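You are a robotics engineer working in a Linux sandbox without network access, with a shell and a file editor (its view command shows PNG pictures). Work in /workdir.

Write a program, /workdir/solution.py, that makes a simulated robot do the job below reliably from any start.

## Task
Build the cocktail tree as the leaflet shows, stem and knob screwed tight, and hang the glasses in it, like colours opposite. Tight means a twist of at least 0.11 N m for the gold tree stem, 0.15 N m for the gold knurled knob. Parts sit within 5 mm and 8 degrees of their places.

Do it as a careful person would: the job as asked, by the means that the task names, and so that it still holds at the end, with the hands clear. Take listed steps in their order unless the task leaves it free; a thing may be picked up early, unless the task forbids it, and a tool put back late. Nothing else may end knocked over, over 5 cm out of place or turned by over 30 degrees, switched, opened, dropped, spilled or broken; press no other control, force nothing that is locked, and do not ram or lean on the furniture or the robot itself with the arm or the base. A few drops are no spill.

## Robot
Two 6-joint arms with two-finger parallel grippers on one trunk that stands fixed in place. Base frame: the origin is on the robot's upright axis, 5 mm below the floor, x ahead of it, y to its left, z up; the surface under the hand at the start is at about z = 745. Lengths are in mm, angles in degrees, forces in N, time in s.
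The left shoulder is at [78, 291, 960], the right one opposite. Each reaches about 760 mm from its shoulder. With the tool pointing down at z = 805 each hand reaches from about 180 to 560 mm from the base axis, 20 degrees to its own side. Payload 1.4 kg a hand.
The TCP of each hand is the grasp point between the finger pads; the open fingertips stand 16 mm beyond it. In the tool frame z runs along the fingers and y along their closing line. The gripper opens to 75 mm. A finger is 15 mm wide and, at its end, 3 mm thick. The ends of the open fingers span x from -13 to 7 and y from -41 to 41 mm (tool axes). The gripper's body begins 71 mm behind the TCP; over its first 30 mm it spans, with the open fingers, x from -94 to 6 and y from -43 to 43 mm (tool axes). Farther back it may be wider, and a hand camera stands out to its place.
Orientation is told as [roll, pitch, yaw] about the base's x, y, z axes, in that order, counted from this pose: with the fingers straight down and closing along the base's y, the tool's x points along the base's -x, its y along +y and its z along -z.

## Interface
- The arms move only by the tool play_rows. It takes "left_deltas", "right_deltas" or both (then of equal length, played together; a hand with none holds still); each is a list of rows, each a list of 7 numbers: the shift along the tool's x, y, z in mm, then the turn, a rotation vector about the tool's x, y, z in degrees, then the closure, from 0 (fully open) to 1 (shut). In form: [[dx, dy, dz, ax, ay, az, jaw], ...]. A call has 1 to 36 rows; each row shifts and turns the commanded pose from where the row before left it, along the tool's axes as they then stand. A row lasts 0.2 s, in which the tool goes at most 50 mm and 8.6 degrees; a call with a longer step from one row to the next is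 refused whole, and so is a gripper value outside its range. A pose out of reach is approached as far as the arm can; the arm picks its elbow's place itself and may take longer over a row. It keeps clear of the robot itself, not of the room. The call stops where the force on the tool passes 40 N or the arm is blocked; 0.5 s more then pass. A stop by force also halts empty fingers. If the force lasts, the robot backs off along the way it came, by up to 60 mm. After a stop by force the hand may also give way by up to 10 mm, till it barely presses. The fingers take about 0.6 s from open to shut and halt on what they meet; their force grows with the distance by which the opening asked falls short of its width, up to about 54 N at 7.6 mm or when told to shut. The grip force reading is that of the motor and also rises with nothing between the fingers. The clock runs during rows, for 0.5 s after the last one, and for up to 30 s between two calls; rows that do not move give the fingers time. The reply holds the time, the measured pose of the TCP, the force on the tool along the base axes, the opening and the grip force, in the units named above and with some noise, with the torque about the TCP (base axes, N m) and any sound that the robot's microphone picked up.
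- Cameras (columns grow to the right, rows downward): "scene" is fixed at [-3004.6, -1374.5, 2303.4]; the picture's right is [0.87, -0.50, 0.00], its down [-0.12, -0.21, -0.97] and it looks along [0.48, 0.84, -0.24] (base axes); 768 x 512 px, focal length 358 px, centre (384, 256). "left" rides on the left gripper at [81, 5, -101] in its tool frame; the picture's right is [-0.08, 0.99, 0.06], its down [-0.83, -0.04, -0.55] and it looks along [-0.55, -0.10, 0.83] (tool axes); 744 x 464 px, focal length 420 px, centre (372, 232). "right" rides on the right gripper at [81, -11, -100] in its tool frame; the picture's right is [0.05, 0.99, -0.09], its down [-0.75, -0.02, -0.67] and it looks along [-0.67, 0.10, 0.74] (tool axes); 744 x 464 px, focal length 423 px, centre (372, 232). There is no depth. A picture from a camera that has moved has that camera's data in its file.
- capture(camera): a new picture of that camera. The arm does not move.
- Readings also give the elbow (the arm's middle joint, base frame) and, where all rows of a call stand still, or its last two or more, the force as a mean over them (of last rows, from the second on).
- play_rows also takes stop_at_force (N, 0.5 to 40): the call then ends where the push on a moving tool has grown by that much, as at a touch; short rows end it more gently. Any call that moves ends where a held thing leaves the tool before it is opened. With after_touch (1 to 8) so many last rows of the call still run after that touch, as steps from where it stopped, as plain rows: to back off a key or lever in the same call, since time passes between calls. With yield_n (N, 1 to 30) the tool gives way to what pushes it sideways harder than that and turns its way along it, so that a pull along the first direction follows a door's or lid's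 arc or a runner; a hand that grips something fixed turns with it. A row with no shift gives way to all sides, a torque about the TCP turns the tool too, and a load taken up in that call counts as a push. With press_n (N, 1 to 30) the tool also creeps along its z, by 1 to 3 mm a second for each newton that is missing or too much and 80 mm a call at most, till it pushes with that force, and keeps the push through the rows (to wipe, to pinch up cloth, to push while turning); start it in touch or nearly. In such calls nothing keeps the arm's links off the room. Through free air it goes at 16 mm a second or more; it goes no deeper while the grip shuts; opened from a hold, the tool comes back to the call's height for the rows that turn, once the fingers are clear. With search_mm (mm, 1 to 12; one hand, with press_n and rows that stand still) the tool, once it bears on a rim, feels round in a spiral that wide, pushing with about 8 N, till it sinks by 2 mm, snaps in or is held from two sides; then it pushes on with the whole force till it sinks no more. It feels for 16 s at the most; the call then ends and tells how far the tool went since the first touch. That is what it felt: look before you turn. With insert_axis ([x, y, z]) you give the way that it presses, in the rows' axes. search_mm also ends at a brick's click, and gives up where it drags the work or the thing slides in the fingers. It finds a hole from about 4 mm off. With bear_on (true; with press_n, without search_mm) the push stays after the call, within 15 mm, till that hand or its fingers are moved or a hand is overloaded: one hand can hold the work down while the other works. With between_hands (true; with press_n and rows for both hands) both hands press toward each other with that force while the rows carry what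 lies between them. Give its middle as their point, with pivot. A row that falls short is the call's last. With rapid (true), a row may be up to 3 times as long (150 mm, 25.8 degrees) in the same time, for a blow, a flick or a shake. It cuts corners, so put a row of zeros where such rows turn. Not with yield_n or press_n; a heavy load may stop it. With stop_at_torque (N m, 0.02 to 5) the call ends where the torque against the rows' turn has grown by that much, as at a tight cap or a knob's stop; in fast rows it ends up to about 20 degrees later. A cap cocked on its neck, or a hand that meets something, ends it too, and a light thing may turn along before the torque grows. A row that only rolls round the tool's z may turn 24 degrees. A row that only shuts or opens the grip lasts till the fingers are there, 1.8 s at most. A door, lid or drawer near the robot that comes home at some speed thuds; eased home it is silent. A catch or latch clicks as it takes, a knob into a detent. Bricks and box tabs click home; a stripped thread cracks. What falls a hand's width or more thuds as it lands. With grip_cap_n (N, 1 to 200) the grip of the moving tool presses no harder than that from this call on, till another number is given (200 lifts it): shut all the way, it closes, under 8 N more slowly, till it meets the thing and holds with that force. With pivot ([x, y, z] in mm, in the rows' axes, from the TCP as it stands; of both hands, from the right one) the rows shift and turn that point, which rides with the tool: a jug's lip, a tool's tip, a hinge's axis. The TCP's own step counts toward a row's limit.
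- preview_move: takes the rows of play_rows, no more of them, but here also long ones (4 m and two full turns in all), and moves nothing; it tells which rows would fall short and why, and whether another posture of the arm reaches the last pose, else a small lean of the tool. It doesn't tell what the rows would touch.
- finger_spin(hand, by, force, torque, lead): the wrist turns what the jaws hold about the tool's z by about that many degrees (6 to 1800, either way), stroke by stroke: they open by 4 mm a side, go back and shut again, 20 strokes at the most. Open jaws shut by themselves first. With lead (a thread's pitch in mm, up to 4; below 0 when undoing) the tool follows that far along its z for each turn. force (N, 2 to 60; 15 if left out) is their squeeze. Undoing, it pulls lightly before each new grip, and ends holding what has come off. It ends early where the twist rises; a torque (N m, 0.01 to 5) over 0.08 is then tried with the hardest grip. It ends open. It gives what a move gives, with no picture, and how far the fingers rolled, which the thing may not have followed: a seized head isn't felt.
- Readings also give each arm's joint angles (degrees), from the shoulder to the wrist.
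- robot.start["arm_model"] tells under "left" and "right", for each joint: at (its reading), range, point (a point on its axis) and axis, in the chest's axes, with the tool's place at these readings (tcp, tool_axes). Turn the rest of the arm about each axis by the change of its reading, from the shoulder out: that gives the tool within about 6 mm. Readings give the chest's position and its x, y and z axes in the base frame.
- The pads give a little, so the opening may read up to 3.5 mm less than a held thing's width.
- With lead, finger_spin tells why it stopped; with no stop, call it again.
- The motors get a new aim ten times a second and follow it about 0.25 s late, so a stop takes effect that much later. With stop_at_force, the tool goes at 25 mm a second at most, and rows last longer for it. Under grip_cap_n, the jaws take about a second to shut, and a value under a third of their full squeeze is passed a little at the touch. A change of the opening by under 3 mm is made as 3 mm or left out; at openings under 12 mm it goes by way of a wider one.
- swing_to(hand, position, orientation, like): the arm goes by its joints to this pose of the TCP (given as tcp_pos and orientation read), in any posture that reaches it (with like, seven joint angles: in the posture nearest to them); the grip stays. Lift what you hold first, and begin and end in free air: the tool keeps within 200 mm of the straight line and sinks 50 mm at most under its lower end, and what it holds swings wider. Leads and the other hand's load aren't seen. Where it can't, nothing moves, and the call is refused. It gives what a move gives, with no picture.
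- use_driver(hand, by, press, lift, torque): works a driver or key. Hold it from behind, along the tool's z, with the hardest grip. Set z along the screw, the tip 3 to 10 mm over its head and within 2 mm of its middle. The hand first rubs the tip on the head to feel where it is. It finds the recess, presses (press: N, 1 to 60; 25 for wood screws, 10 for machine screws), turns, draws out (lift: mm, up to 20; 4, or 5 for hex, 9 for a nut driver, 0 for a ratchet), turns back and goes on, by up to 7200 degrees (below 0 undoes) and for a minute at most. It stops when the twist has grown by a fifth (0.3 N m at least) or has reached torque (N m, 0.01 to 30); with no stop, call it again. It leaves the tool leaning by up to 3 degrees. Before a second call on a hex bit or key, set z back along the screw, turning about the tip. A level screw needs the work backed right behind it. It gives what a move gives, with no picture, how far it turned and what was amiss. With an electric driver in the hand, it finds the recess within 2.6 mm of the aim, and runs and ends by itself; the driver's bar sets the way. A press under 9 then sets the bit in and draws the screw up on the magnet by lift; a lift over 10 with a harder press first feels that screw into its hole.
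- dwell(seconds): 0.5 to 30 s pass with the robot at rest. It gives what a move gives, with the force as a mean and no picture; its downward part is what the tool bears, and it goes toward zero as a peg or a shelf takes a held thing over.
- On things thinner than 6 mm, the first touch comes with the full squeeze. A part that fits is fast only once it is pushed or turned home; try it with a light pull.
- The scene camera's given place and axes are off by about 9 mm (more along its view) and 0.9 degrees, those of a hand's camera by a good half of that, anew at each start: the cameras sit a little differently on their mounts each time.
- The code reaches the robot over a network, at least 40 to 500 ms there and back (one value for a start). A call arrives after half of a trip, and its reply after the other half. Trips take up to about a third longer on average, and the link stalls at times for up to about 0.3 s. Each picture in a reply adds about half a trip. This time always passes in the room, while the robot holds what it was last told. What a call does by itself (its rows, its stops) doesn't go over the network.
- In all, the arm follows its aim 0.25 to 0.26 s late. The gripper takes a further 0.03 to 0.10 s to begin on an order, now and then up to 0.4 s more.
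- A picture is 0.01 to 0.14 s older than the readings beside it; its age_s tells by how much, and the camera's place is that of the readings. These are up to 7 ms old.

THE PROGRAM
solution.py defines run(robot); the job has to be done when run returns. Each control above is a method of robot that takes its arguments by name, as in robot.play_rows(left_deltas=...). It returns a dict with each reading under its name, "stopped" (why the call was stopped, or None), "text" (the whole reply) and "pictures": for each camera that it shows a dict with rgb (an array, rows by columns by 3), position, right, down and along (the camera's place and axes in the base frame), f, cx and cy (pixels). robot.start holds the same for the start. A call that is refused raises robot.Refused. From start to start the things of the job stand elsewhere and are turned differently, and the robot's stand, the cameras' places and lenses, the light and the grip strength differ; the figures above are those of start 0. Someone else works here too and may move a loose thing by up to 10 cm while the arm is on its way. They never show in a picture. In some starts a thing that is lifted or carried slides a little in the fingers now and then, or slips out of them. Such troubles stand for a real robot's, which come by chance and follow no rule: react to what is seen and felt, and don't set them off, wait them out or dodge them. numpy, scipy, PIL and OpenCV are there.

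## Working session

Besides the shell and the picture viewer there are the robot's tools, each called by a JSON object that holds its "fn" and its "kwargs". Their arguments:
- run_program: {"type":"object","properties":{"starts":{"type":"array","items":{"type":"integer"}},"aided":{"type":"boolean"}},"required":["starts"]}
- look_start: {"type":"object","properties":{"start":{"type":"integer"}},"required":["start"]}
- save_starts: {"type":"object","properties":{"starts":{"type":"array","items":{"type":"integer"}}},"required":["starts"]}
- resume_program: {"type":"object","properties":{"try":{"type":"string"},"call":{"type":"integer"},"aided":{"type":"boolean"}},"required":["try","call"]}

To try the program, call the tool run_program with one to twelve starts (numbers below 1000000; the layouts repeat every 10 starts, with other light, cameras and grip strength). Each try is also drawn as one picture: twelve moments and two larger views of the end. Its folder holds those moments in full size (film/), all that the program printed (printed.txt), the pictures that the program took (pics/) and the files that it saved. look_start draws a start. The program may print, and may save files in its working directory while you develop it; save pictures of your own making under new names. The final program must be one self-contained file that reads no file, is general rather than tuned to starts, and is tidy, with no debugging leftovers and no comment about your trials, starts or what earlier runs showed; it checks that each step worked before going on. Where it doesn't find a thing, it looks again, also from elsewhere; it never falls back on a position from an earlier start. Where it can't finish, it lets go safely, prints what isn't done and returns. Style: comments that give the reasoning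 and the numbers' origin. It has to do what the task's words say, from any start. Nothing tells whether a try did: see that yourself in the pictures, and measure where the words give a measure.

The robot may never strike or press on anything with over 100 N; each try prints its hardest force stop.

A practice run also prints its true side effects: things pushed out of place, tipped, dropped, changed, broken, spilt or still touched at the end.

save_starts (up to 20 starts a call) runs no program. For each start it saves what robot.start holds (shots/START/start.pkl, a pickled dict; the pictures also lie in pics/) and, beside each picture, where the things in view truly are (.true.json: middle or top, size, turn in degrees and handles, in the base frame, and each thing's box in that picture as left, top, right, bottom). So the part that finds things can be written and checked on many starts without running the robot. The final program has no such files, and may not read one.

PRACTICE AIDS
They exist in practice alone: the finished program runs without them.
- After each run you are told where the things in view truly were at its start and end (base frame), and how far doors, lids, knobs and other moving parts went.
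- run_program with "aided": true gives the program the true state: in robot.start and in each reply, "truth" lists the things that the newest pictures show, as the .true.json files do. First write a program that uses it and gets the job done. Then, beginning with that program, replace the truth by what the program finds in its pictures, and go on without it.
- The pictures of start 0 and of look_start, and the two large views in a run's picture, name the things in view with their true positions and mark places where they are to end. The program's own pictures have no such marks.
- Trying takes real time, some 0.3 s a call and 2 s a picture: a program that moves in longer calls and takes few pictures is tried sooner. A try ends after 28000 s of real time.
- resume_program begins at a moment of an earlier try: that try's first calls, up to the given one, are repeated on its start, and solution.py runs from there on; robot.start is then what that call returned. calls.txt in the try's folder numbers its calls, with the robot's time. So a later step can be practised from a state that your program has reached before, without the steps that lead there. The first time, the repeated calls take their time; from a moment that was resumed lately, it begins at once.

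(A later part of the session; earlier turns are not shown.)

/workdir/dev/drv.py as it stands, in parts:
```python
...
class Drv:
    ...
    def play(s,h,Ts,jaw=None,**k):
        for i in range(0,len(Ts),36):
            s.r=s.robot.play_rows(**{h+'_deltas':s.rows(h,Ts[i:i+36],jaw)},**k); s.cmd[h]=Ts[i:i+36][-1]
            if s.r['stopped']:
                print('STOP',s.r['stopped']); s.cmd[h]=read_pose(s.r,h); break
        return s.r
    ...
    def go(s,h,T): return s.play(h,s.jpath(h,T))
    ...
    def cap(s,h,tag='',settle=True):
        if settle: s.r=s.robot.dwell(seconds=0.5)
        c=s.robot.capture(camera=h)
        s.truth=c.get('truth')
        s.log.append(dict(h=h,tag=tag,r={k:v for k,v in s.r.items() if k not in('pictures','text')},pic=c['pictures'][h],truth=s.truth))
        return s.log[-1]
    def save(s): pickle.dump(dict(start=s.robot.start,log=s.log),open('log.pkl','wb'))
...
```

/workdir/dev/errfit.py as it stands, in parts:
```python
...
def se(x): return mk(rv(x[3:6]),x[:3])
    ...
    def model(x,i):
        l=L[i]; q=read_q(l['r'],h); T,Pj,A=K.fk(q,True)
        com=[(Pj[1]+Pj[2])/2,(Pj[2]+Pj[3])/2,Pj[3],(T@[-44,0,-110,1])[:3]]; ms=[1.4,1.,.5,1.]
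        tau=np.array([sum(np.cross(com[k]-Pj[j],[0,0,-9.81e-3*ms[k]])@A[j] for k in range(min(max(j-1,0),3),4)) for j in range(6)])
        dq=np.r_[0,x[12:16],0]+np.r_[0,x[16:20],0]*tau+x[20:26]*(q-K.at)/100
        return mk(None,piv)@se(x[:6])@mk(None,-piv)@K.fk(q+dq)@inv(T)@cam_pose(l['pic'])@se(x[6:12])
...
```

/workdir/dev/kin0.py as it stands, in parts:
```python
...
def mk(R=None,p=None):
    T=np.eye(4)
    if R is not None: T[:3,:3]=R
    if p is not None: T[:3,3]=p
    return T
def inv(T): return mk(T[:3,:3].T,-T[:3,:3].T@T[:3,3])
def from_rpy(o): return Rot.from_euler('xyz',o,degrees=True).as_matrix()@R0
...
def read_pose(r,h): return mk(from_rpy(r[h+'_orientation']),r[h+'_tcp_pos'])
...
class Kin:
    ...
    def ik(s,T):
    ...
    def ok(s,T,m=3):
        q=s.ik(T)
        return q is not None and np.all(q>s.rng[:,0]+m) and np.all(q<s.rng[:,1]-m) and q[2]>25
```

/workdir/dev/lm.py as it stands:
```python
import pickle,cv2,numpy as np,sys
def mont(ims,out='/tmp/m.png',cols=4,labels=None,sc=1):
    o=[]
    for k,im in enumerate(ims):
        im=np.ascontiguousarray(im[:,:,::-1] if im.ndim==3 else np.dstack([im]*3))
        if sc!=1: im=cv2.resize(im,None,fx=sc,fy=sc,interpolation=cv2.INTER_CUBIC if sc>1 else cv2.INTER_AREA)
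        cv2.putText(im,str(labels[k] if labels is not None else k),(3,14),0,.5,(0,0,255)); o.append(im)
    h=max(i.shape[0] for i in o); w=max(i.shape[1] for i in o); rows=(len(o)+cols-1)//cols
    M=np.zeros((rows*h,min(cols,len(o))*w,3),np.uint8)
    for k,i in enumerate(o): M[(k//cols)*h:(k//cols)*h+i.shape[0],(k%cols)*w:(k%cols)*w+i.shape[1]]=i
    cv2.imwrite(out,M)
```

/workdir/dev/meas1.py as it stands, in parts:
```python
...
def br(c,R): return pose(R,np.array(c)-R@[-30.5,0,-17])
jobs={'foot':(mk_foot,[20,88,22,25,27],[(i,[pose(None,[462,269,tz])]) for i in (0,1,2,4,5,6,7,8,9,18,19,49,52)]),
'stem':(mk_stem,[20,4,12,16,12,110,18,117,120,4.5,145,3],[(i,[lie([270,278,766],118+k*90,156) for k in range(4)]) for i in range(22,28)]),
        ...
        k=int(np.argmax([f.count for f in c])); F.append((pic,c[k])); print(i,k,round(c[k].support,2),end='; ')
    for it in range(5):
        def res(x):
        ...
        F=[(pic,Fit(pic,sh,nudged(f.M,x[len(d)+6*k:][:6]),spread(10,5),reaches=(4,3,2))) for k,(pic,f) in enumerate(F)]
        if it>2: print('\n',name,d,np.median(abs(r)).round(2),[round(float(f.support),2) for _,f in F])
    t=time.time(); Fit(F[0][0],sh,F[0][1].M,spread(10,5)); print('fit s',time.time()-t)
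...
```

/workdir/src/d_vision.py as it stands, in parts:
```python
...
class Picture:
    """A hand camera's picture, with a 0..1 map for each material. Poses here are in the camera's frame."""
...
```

View /tmp/m.png

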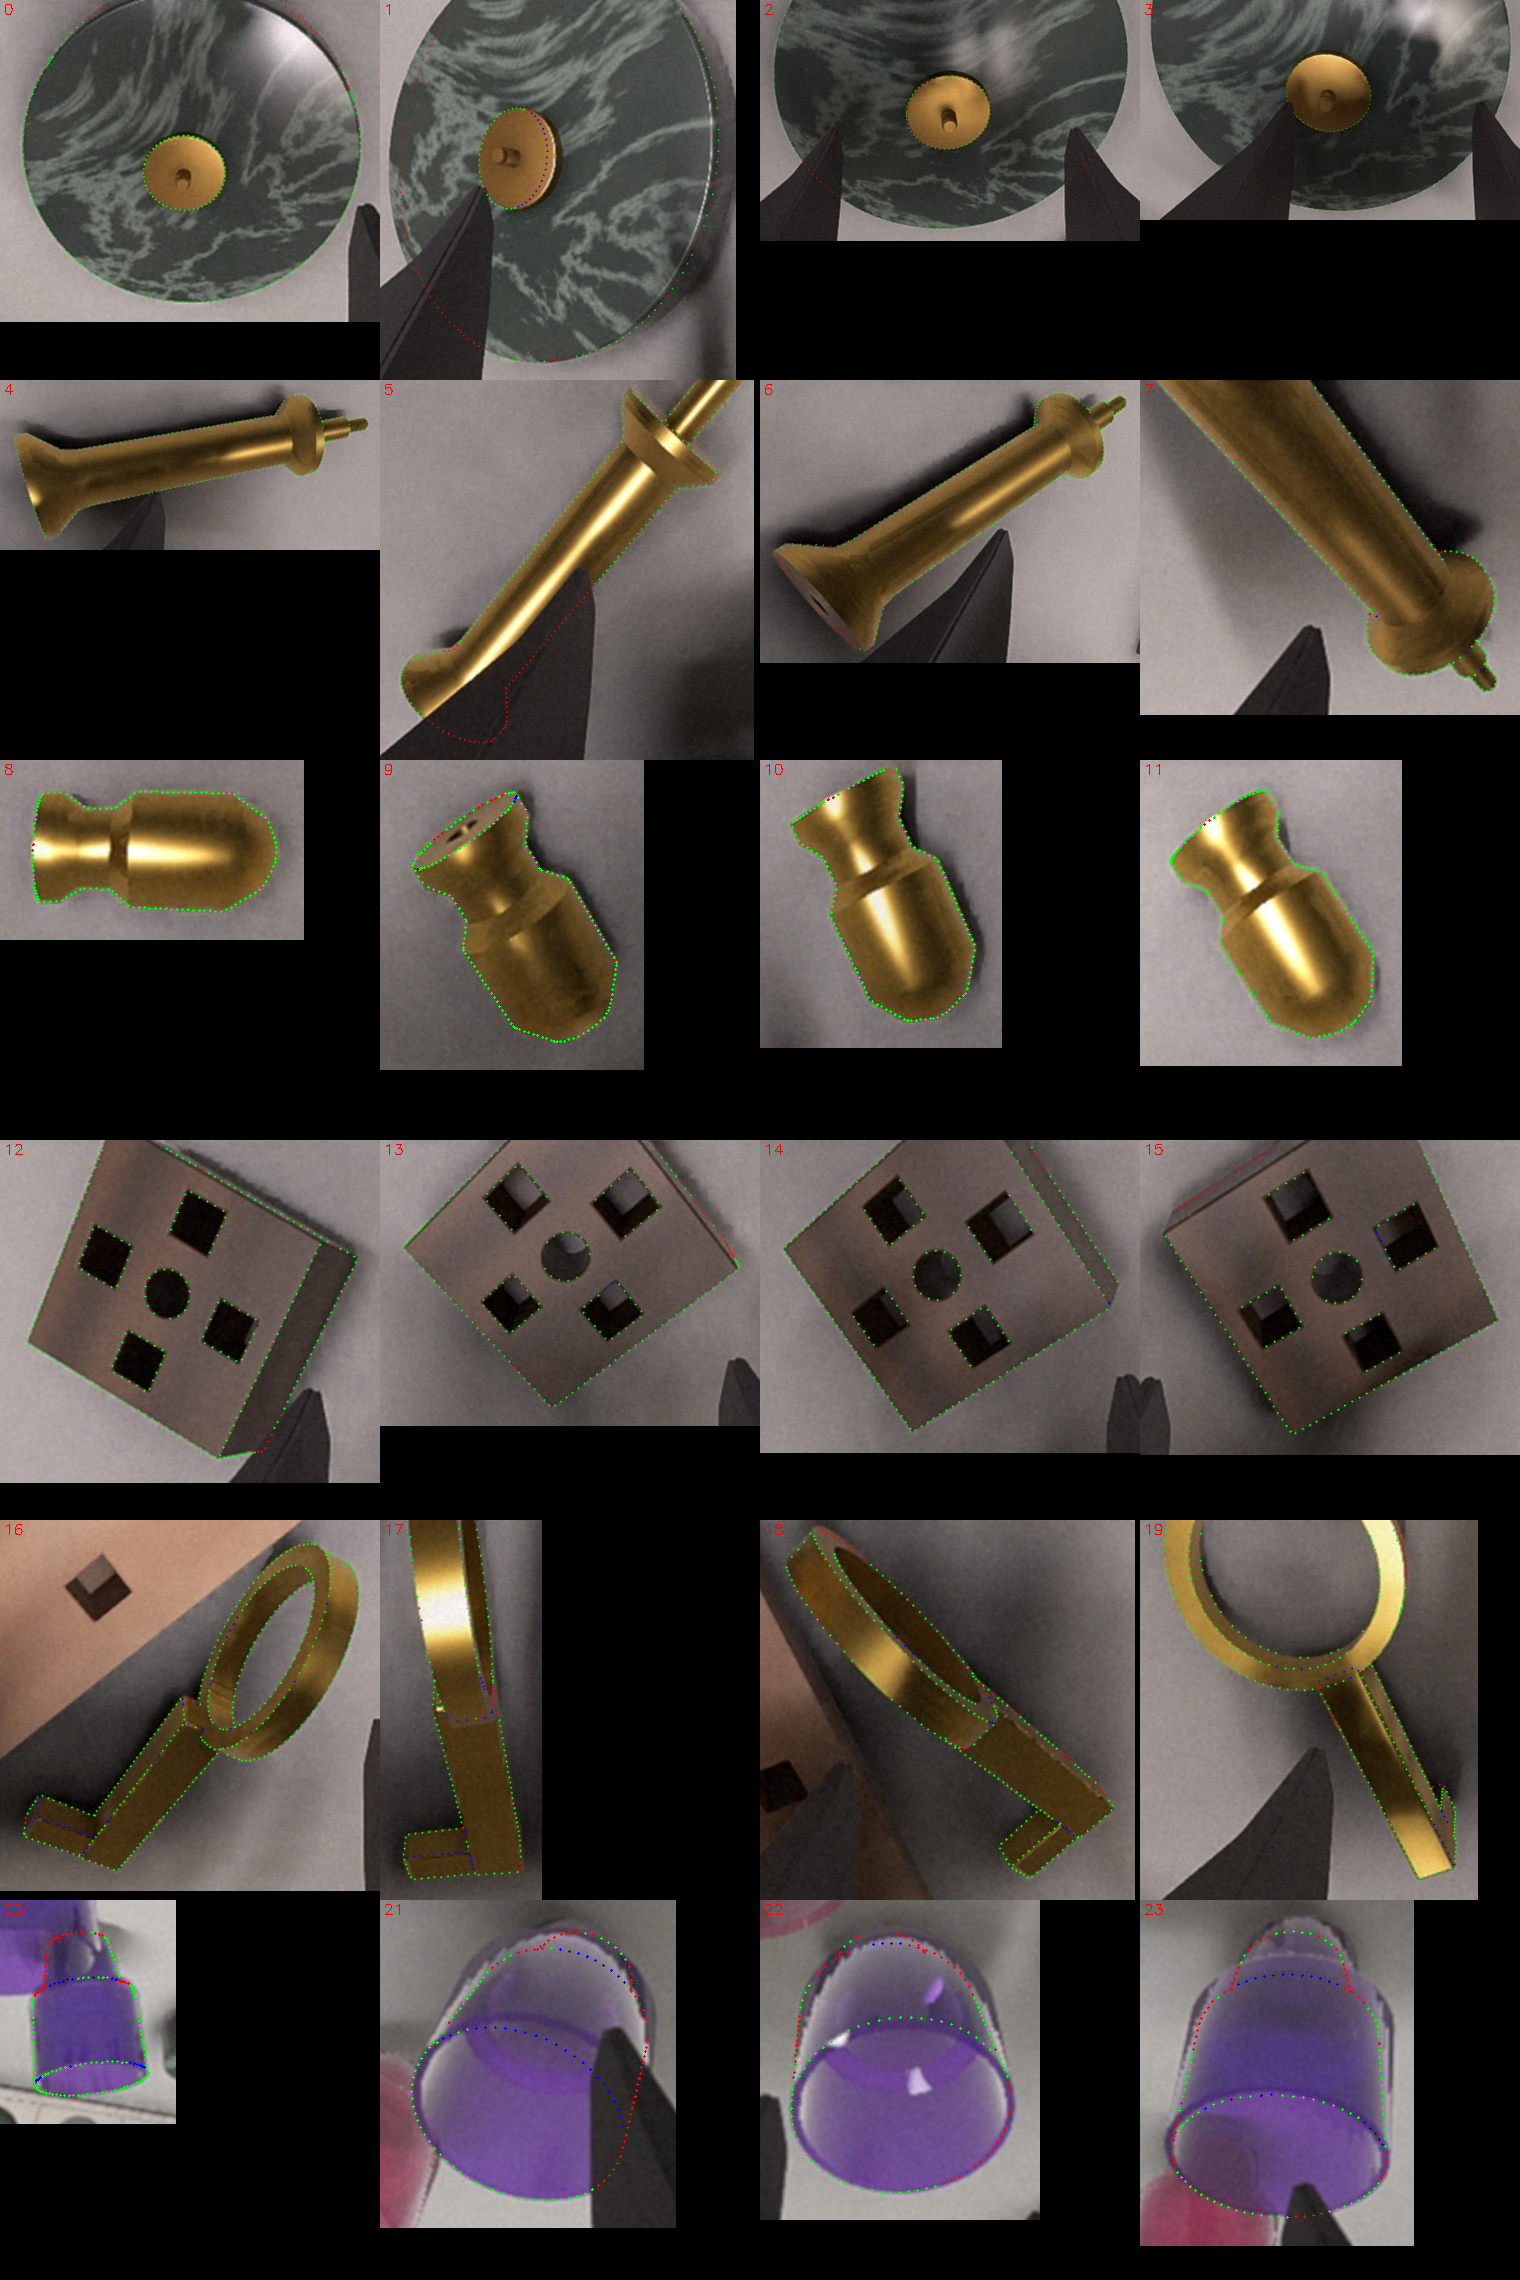

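```bash
cd /workdir/dev && export OPENBLAS_NUM_THREADS=1; sed -i 's/\[20,88,22,25,27\]/[23,89,24,22,29]/; s/(0,1,2,4,5,6,7,8,9,18,19,49,52)/(0,1,2,4,5,6,7,8,9,18,19,49,50,51,52,53,54,55,56)/' meas1.py && sed -i 's/for it in range(5)/for it in range(8)/; s/if it>2: print/if it>5: print/' meas1.py && python3 meas1.py foot | tail -4; python3 - <<'EOF'
from meas import *
L=pickle.load(open('../runs/006_start6/log.pkl','rb'))['log']
ims=[]
for i,x,y in ((64,297,190),(66,385,130),(68,478,170),(69,390,195),(71,465,160),(73,262,140)):
    p=Picture(L[i]['pic'],[]); s=np.s_[y-85:y+85,x-85:x+85]
    ims.append(np.vstack([p.rgb[s],np.dstack([(255*np.clip(p.chroma[s],0,1)**.6).astype(np.uint8)]*3)]))
mont(ims,'/tmp/a.png',cols=6,sc=1.45)
ims=[]
for s,h in ((19,'right'),(8,'left')):
    im=pickle.load(open(f'../shots/{s}/start.pkl','rb'))['pictures'][h]['rgb'][130:]
    ims.append((255*np.clip(cv2.GaussianBlur(im,(0,0),.6)/110,0,1)**.8).astype(np.uint8))
mont(ims,'/tmp/b.png',cols=2)
a,b=cv2.imread('/tmp/a.png'),cv2.imread('/tmp/b.png'); w=min(a.shape[1],b.shape[1]); cv2.imwrite('/tmp/m.png',np.vstack([a[:,:w],b[:,:w]]))
EOF
```

```text
 foot [22.35 88.74 23.64 21.68 27.99] 0.15 [0.79, 0.81, 0.72, 0.59, 0.84, 0.77, 0.84, 0.72, 0.7, 0.78, 0.78, 0.71, 0.66, 0.78, 0.7, 0.77, 0.73, 0.71, 0.65]

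 foot [22.35 88.5  23.73 21.68 28.02] 0.15 [0.77, 0.81, 0.72, 0.61, 0.84, 0.76, 0.83, 0.72, 0.71, 0.75, 0.78, 0.69, 0.66, 0.77, 0.71, 0.77, 0.75, 0.72, 0.66]
fit s 0.009260177612304688
```

View /tmp/m.png

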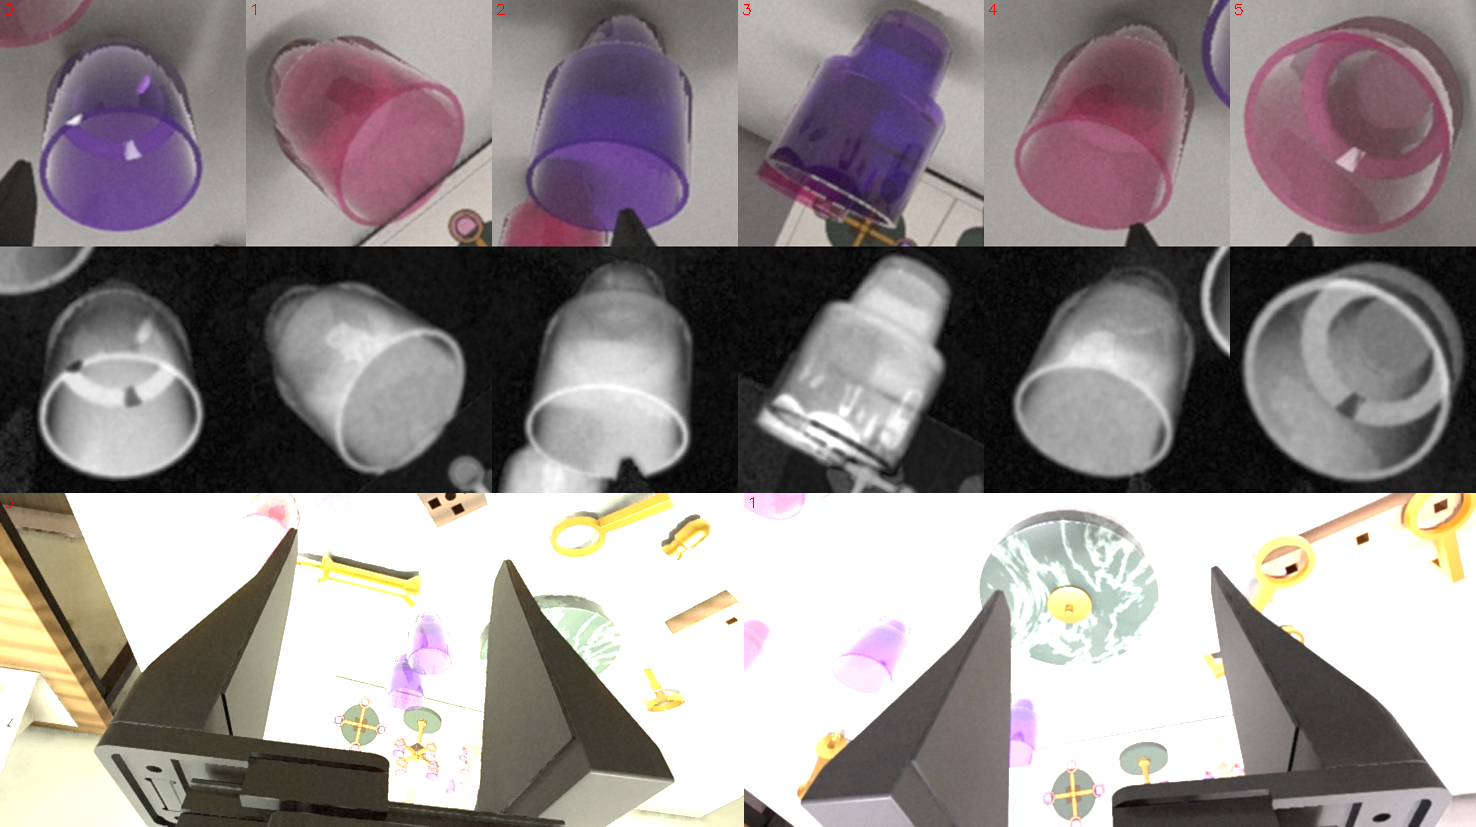

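```bash
cd /workdir && cat > solution.py <<'EOF'
import sys; sys.path.insert(0,'/workdir/dev')
from drv import *
def frame(z,x):
    z=np.array(z,float); z/=np.linalg.norm(z); y=np.cross(z,x); y/=np.linalg.norm(y); return np.array([np.cross(y,z),y,z]).T
def run(robot):
    D=Drv(robot)
    D.go('right',mk(from_rpy([0,0,0]),[320,-400,1000]))
    D.go('left',mk(from_rpy([0,0,0]),[330,130,930]))
    def look(P,R,d,v=-.22):
        d=np.array([0,v,1])*d; T=mk(R,np.array(P)-R@(D.C['right']@[*d,1])[:3]); print(T[:3,3],D.K['right'].ik(T))
        if D.K['right'].ok(T,0): D.go('right',T)
    look([350,130,980],from_rpy([0,-55,80]),330)
    for yaw in (0,45,90,-45,-90,-130):
        T=mk(from_rpy([0,0,yaw]),[330,130,930])
        if D.K['left'].ok(T,0): D.go('left',T); D.cap('right',str(yaw))
    D.go('left',mk(from_rpy([0,0,0]),[330,130,930]))
    look([330,90,950],from_rpy([0,-60,80]),190); D.cap('right')
    look([350,130,1100],from_rpy([0,-65,90]),450,-.1); D.cap('right')
    D.go('right',mk(from_rpy([0,0,0]),[420,-300,900]))
    for j in (0,.25,.5,.75,1):
        D.play('right',[D.cmd['right']]*3,jaw=j); D.cap('right',str(j)); print(j,D.r['right_width'],D.r['right_gripper_force'])
    D.save()
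EOF
```

```text
(no output)
```

{"fn": "run_program", "kwargs": {"starts": [6], "aided": true}}

```text
start 6: the program ran to its end; ended at 57 s after 43 calls; force stops 0; side effects: none; picture: runs/007_start6/film.png
truly, at the start (base frame, mm): marble tree foot middle [462.0, 269.0, 767.0], turned -70.0 degrees; walnut hub middle [290.0, 52.0, 760.0], turned -5.0 degrees; gold tree branch middle [334.0, 588.0, 766.0], turned -81.0 degrees; purple cordial glass middle [374.0, -109.0, 784.0], turned -23.0 degrees; gold tree branch middle [463.0, 723.0, 752.0], turned -135.0 degrees; pink cordial glass middle [584.0, 53.0, 784.0], turned -58.0 degrees; gold tree branch middle [536.0, 475.0, 752.0], turned 129.0 degrees; purple cordial glass middle [480.0, 65.0, 784.0], turned 163.0 degrees; gold tree branch middle [220.0, 491.0, 752.0], turned 180.0 degrees; pink cordial glass middle [466.0, -121.0, 784.0], turned -35.0 degrees; gold tree stem middle [270.0, 278.0, 765.0], turned 118.0 degrees; gold knurled knob middle [265.0, 147.0, 758.0], turned -67.0 degrees; beech branch rest middle [380.0, 531.0, 759.0], turned -105.0 degrees
truly, at the end (base frame, mm): marble tree foot middle [462.0, 269.0, 767.0], turned -70.0 degrees; walnut hub middle [290.0, 52.0, 760.0], turned -5.0 degrees; purple cordial glass middle [374.0, -109.0, 784.0], turned -23.0 degrees; pink cordial glass middle [584.0, 53.0, 784.0], turned -58.0 degrees; gold tree branch middle [536.0, 475.0, 752.0], turned 129.0 degrees; purple cordial glass middle [480.0, 65.0, 784.0], turned 163.0 degrees; pink cordial glass middle [466.0, -121.0, 784.0], turned -35.0 degrees; gold tree stem middle [270.0, 278.0, 765.0], turned 118.0 degrees; gold knurled knob middle [265.0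, 147.0, 758.0], turned -67.0 degrees; beech branch rest middle [380.0, 531.0, 759.0], turned -105.0 degrees
[ 316.   -72.4 1051.1] [ 26.5 -12.  111.   40.6  48.8 -37.8]
[316.3  23.3 989. ] [ 40.8  -2.5 122.1   7.   56.8 -22.2]
[ 357.4 -196.1 1082.9] [  -5.5    9.9   83.4   98.2   25.6 -102.7]
0 75.0 0.1
0.25 56.0 0.0
0.5 38.0 0.0
0.75 19.0 0.1
1 0.0 46.2
```

```bash
cd /workdir/dev && python3 - <<'EOF'
from lm import *
L=pickle.load(open('../runs/007_start6/log.pkl','rb'))['log']
print(len(L))
idx=list(range(len(L)-5))+[len(L)-1]
mont([(255*(L[i]['pic']['rgb'][::-1,::-1][:,130:630]/255)**.6).astype(np.uint8) for i in idx],labels=[f"{i} {L[i]['tag']}" for i in idx],cols=3)
EOF
```

```text
13
```

View /tmp/m.png

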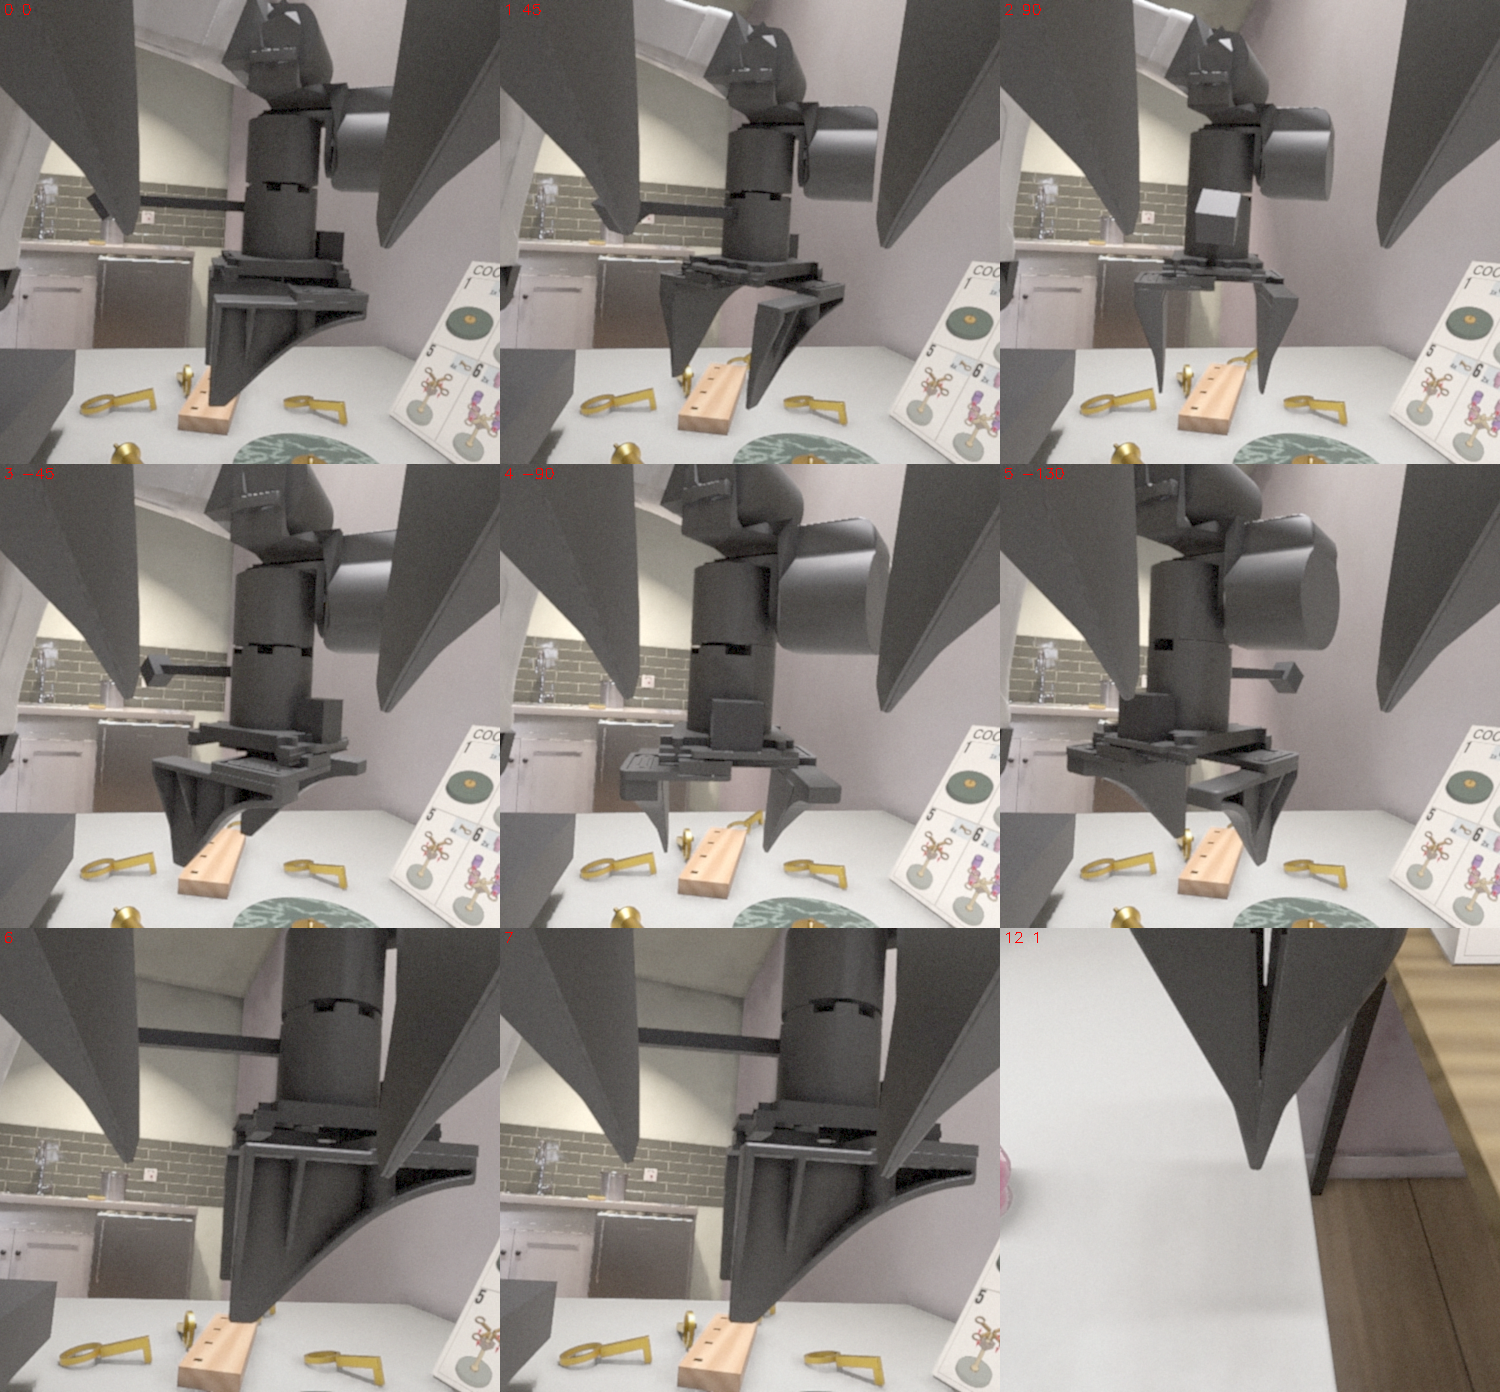

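```bash
cd /workdir/dev && export OPENBLAS_NUM_THREADS=1; python3 - <<'EOF' | tail -3
import sys; sys.argv=['x','../runs/006_start6']
src=open('errfit.py').read()+"""
    L0=L; L=pickle.load(open('../runs/007_start6/log.pkl','rb'))['log']; L7=L
    L=[dict(l,pic=(lambda T:dict(position=T[:3,3],right=T[:3,0],down=T[:3,1],along=T[:3,2]))(read_pose(l['r'],h)@Ct)) for l in L]
    OUT[h]=[model(s.x,i) for i in range(len(L))]; OUT[h+'T']=[c@inv(se(s.x[6:12]))@inv(Ct) for c in OUT[h]]; L=L0
"""
OUT={}
exec(src)
import cv2
from lm import mont
def rect(i,ax,val,ur,vr,sc,step):
    M=inv(OUT['right'][i])@OUT['leftT'][i]; p=L7[i]['pic']
    u,v=np.meshgrid(np.arange(ur[0],ur[1],1/sc),np.arange(vr[0],vr[1],1/sc))
    P=np.stack([u,u*0+val,v] if ax=='y' else [u*0+val,u,v],-1)@M[:3,:3].T+M[:3,3]
    px=(P[...,:2]/P[...,2:]*p['f']+[371.5,231.5]).astype(np.float32)
    im=cv2.remap((255*(p['rgb']/255)**.5).astype(np.uint8),px[...,0],px[...,1],1)
    for a in range(ur[0],ur[1],step): im[::4,int((a-ur[0])*sc)]=(255,0,0) if a else (0,255,0); cv2.putText(im,str(a),(int((a-ur[0])*sc),im.shape[0]-4),0,.35,(0,0,255))
    for a in range(vr[0],vr[1],step): im[int((a-vr[0])*sc),::4]=(255,0,0) if a else (0,255,0); cv2.putText(im,str(a),(0,int((a-vr[0])*sc)),0,.35,(0,0,255))
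    return im
mont([rect(6,'y',-39,(-110,20),(-100,30),4,10),rect(2,'x',5,(-80,80),(-130,30),3.25,10),rect(0,'y',0,(-180,140),(-280,40),1.62,20)],cols=3)
EOF
```

```text
    [ 2.46 -6.94  9.19 -0.33 -0.2   0.81] [ 5.8  -7.48  7.32 -0.15  0.27 -0.98] [ 1.48  0.58 -0.4   0.56] [-0.05 -0.09  0.67  0.3 ] []
+gain rms [0.62 0.46 0.31 0.1  0.14 0.15]
    [ 5.38 -3.72  6.49 -0.18 -0.7   0.75] [ 5.13 -8.67  8.37 -0.19  0.36 -0.93] [-1.18  0.82  0.62  0.37] [0.1  0.02 0.79 0.96] [ 1.41  1.    1.4   0.93  0.6  -0.32]
```

View /tmp/m.png

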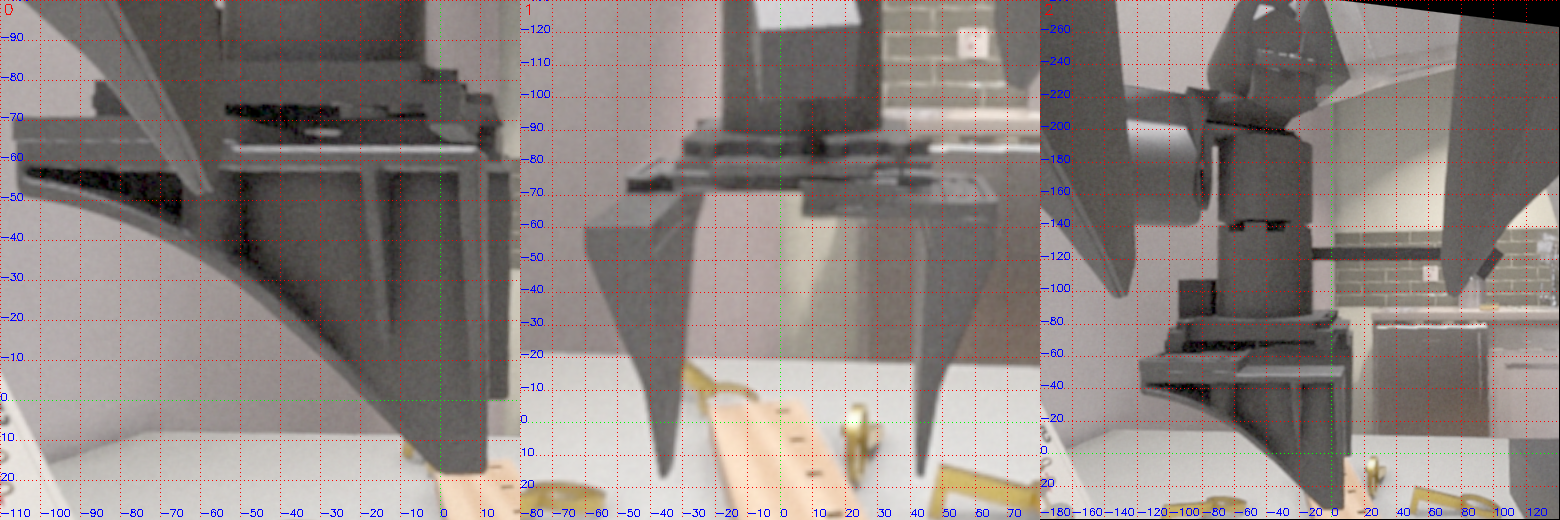

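```bash
cd /workdir && cat > solution.py <<'EOF'
import sys; sys.path.insert(0,'/workdir/dev')
from drv import *
def run(robot):
    D=Drv(robot)
    S={'left':1,'right':-1}
    for h,s in S.items(): D.go(h,mk(from_rpy([0,0,0]),[300,s*330,1010]))
    for h,s in S.items():
        for x,y,z,yaw,j in ((300,330,1010,0,.95),(300,330,1010,50,.95),(330,200,1000,75,.95),(420,520,950,20,.95),(480,300,950,0,.95),(450,120,950,-10,.95),(400,200,900,-30,.5),(400,200,900,-40,0),(350,350,1000,-100,.95),(330,300,1010,-60,.95)):
            T=mk(from_rpy([0,0,s*yaw]),[x,s*y,z])
            if not D.K[h].ok(T,1): print('no',x,y,z,yaw); continue
            D.jaw[h]=j; D.go(h,T); D.cap(h,str(j))
    D.save()
EOF
```

```text
(no output)
```

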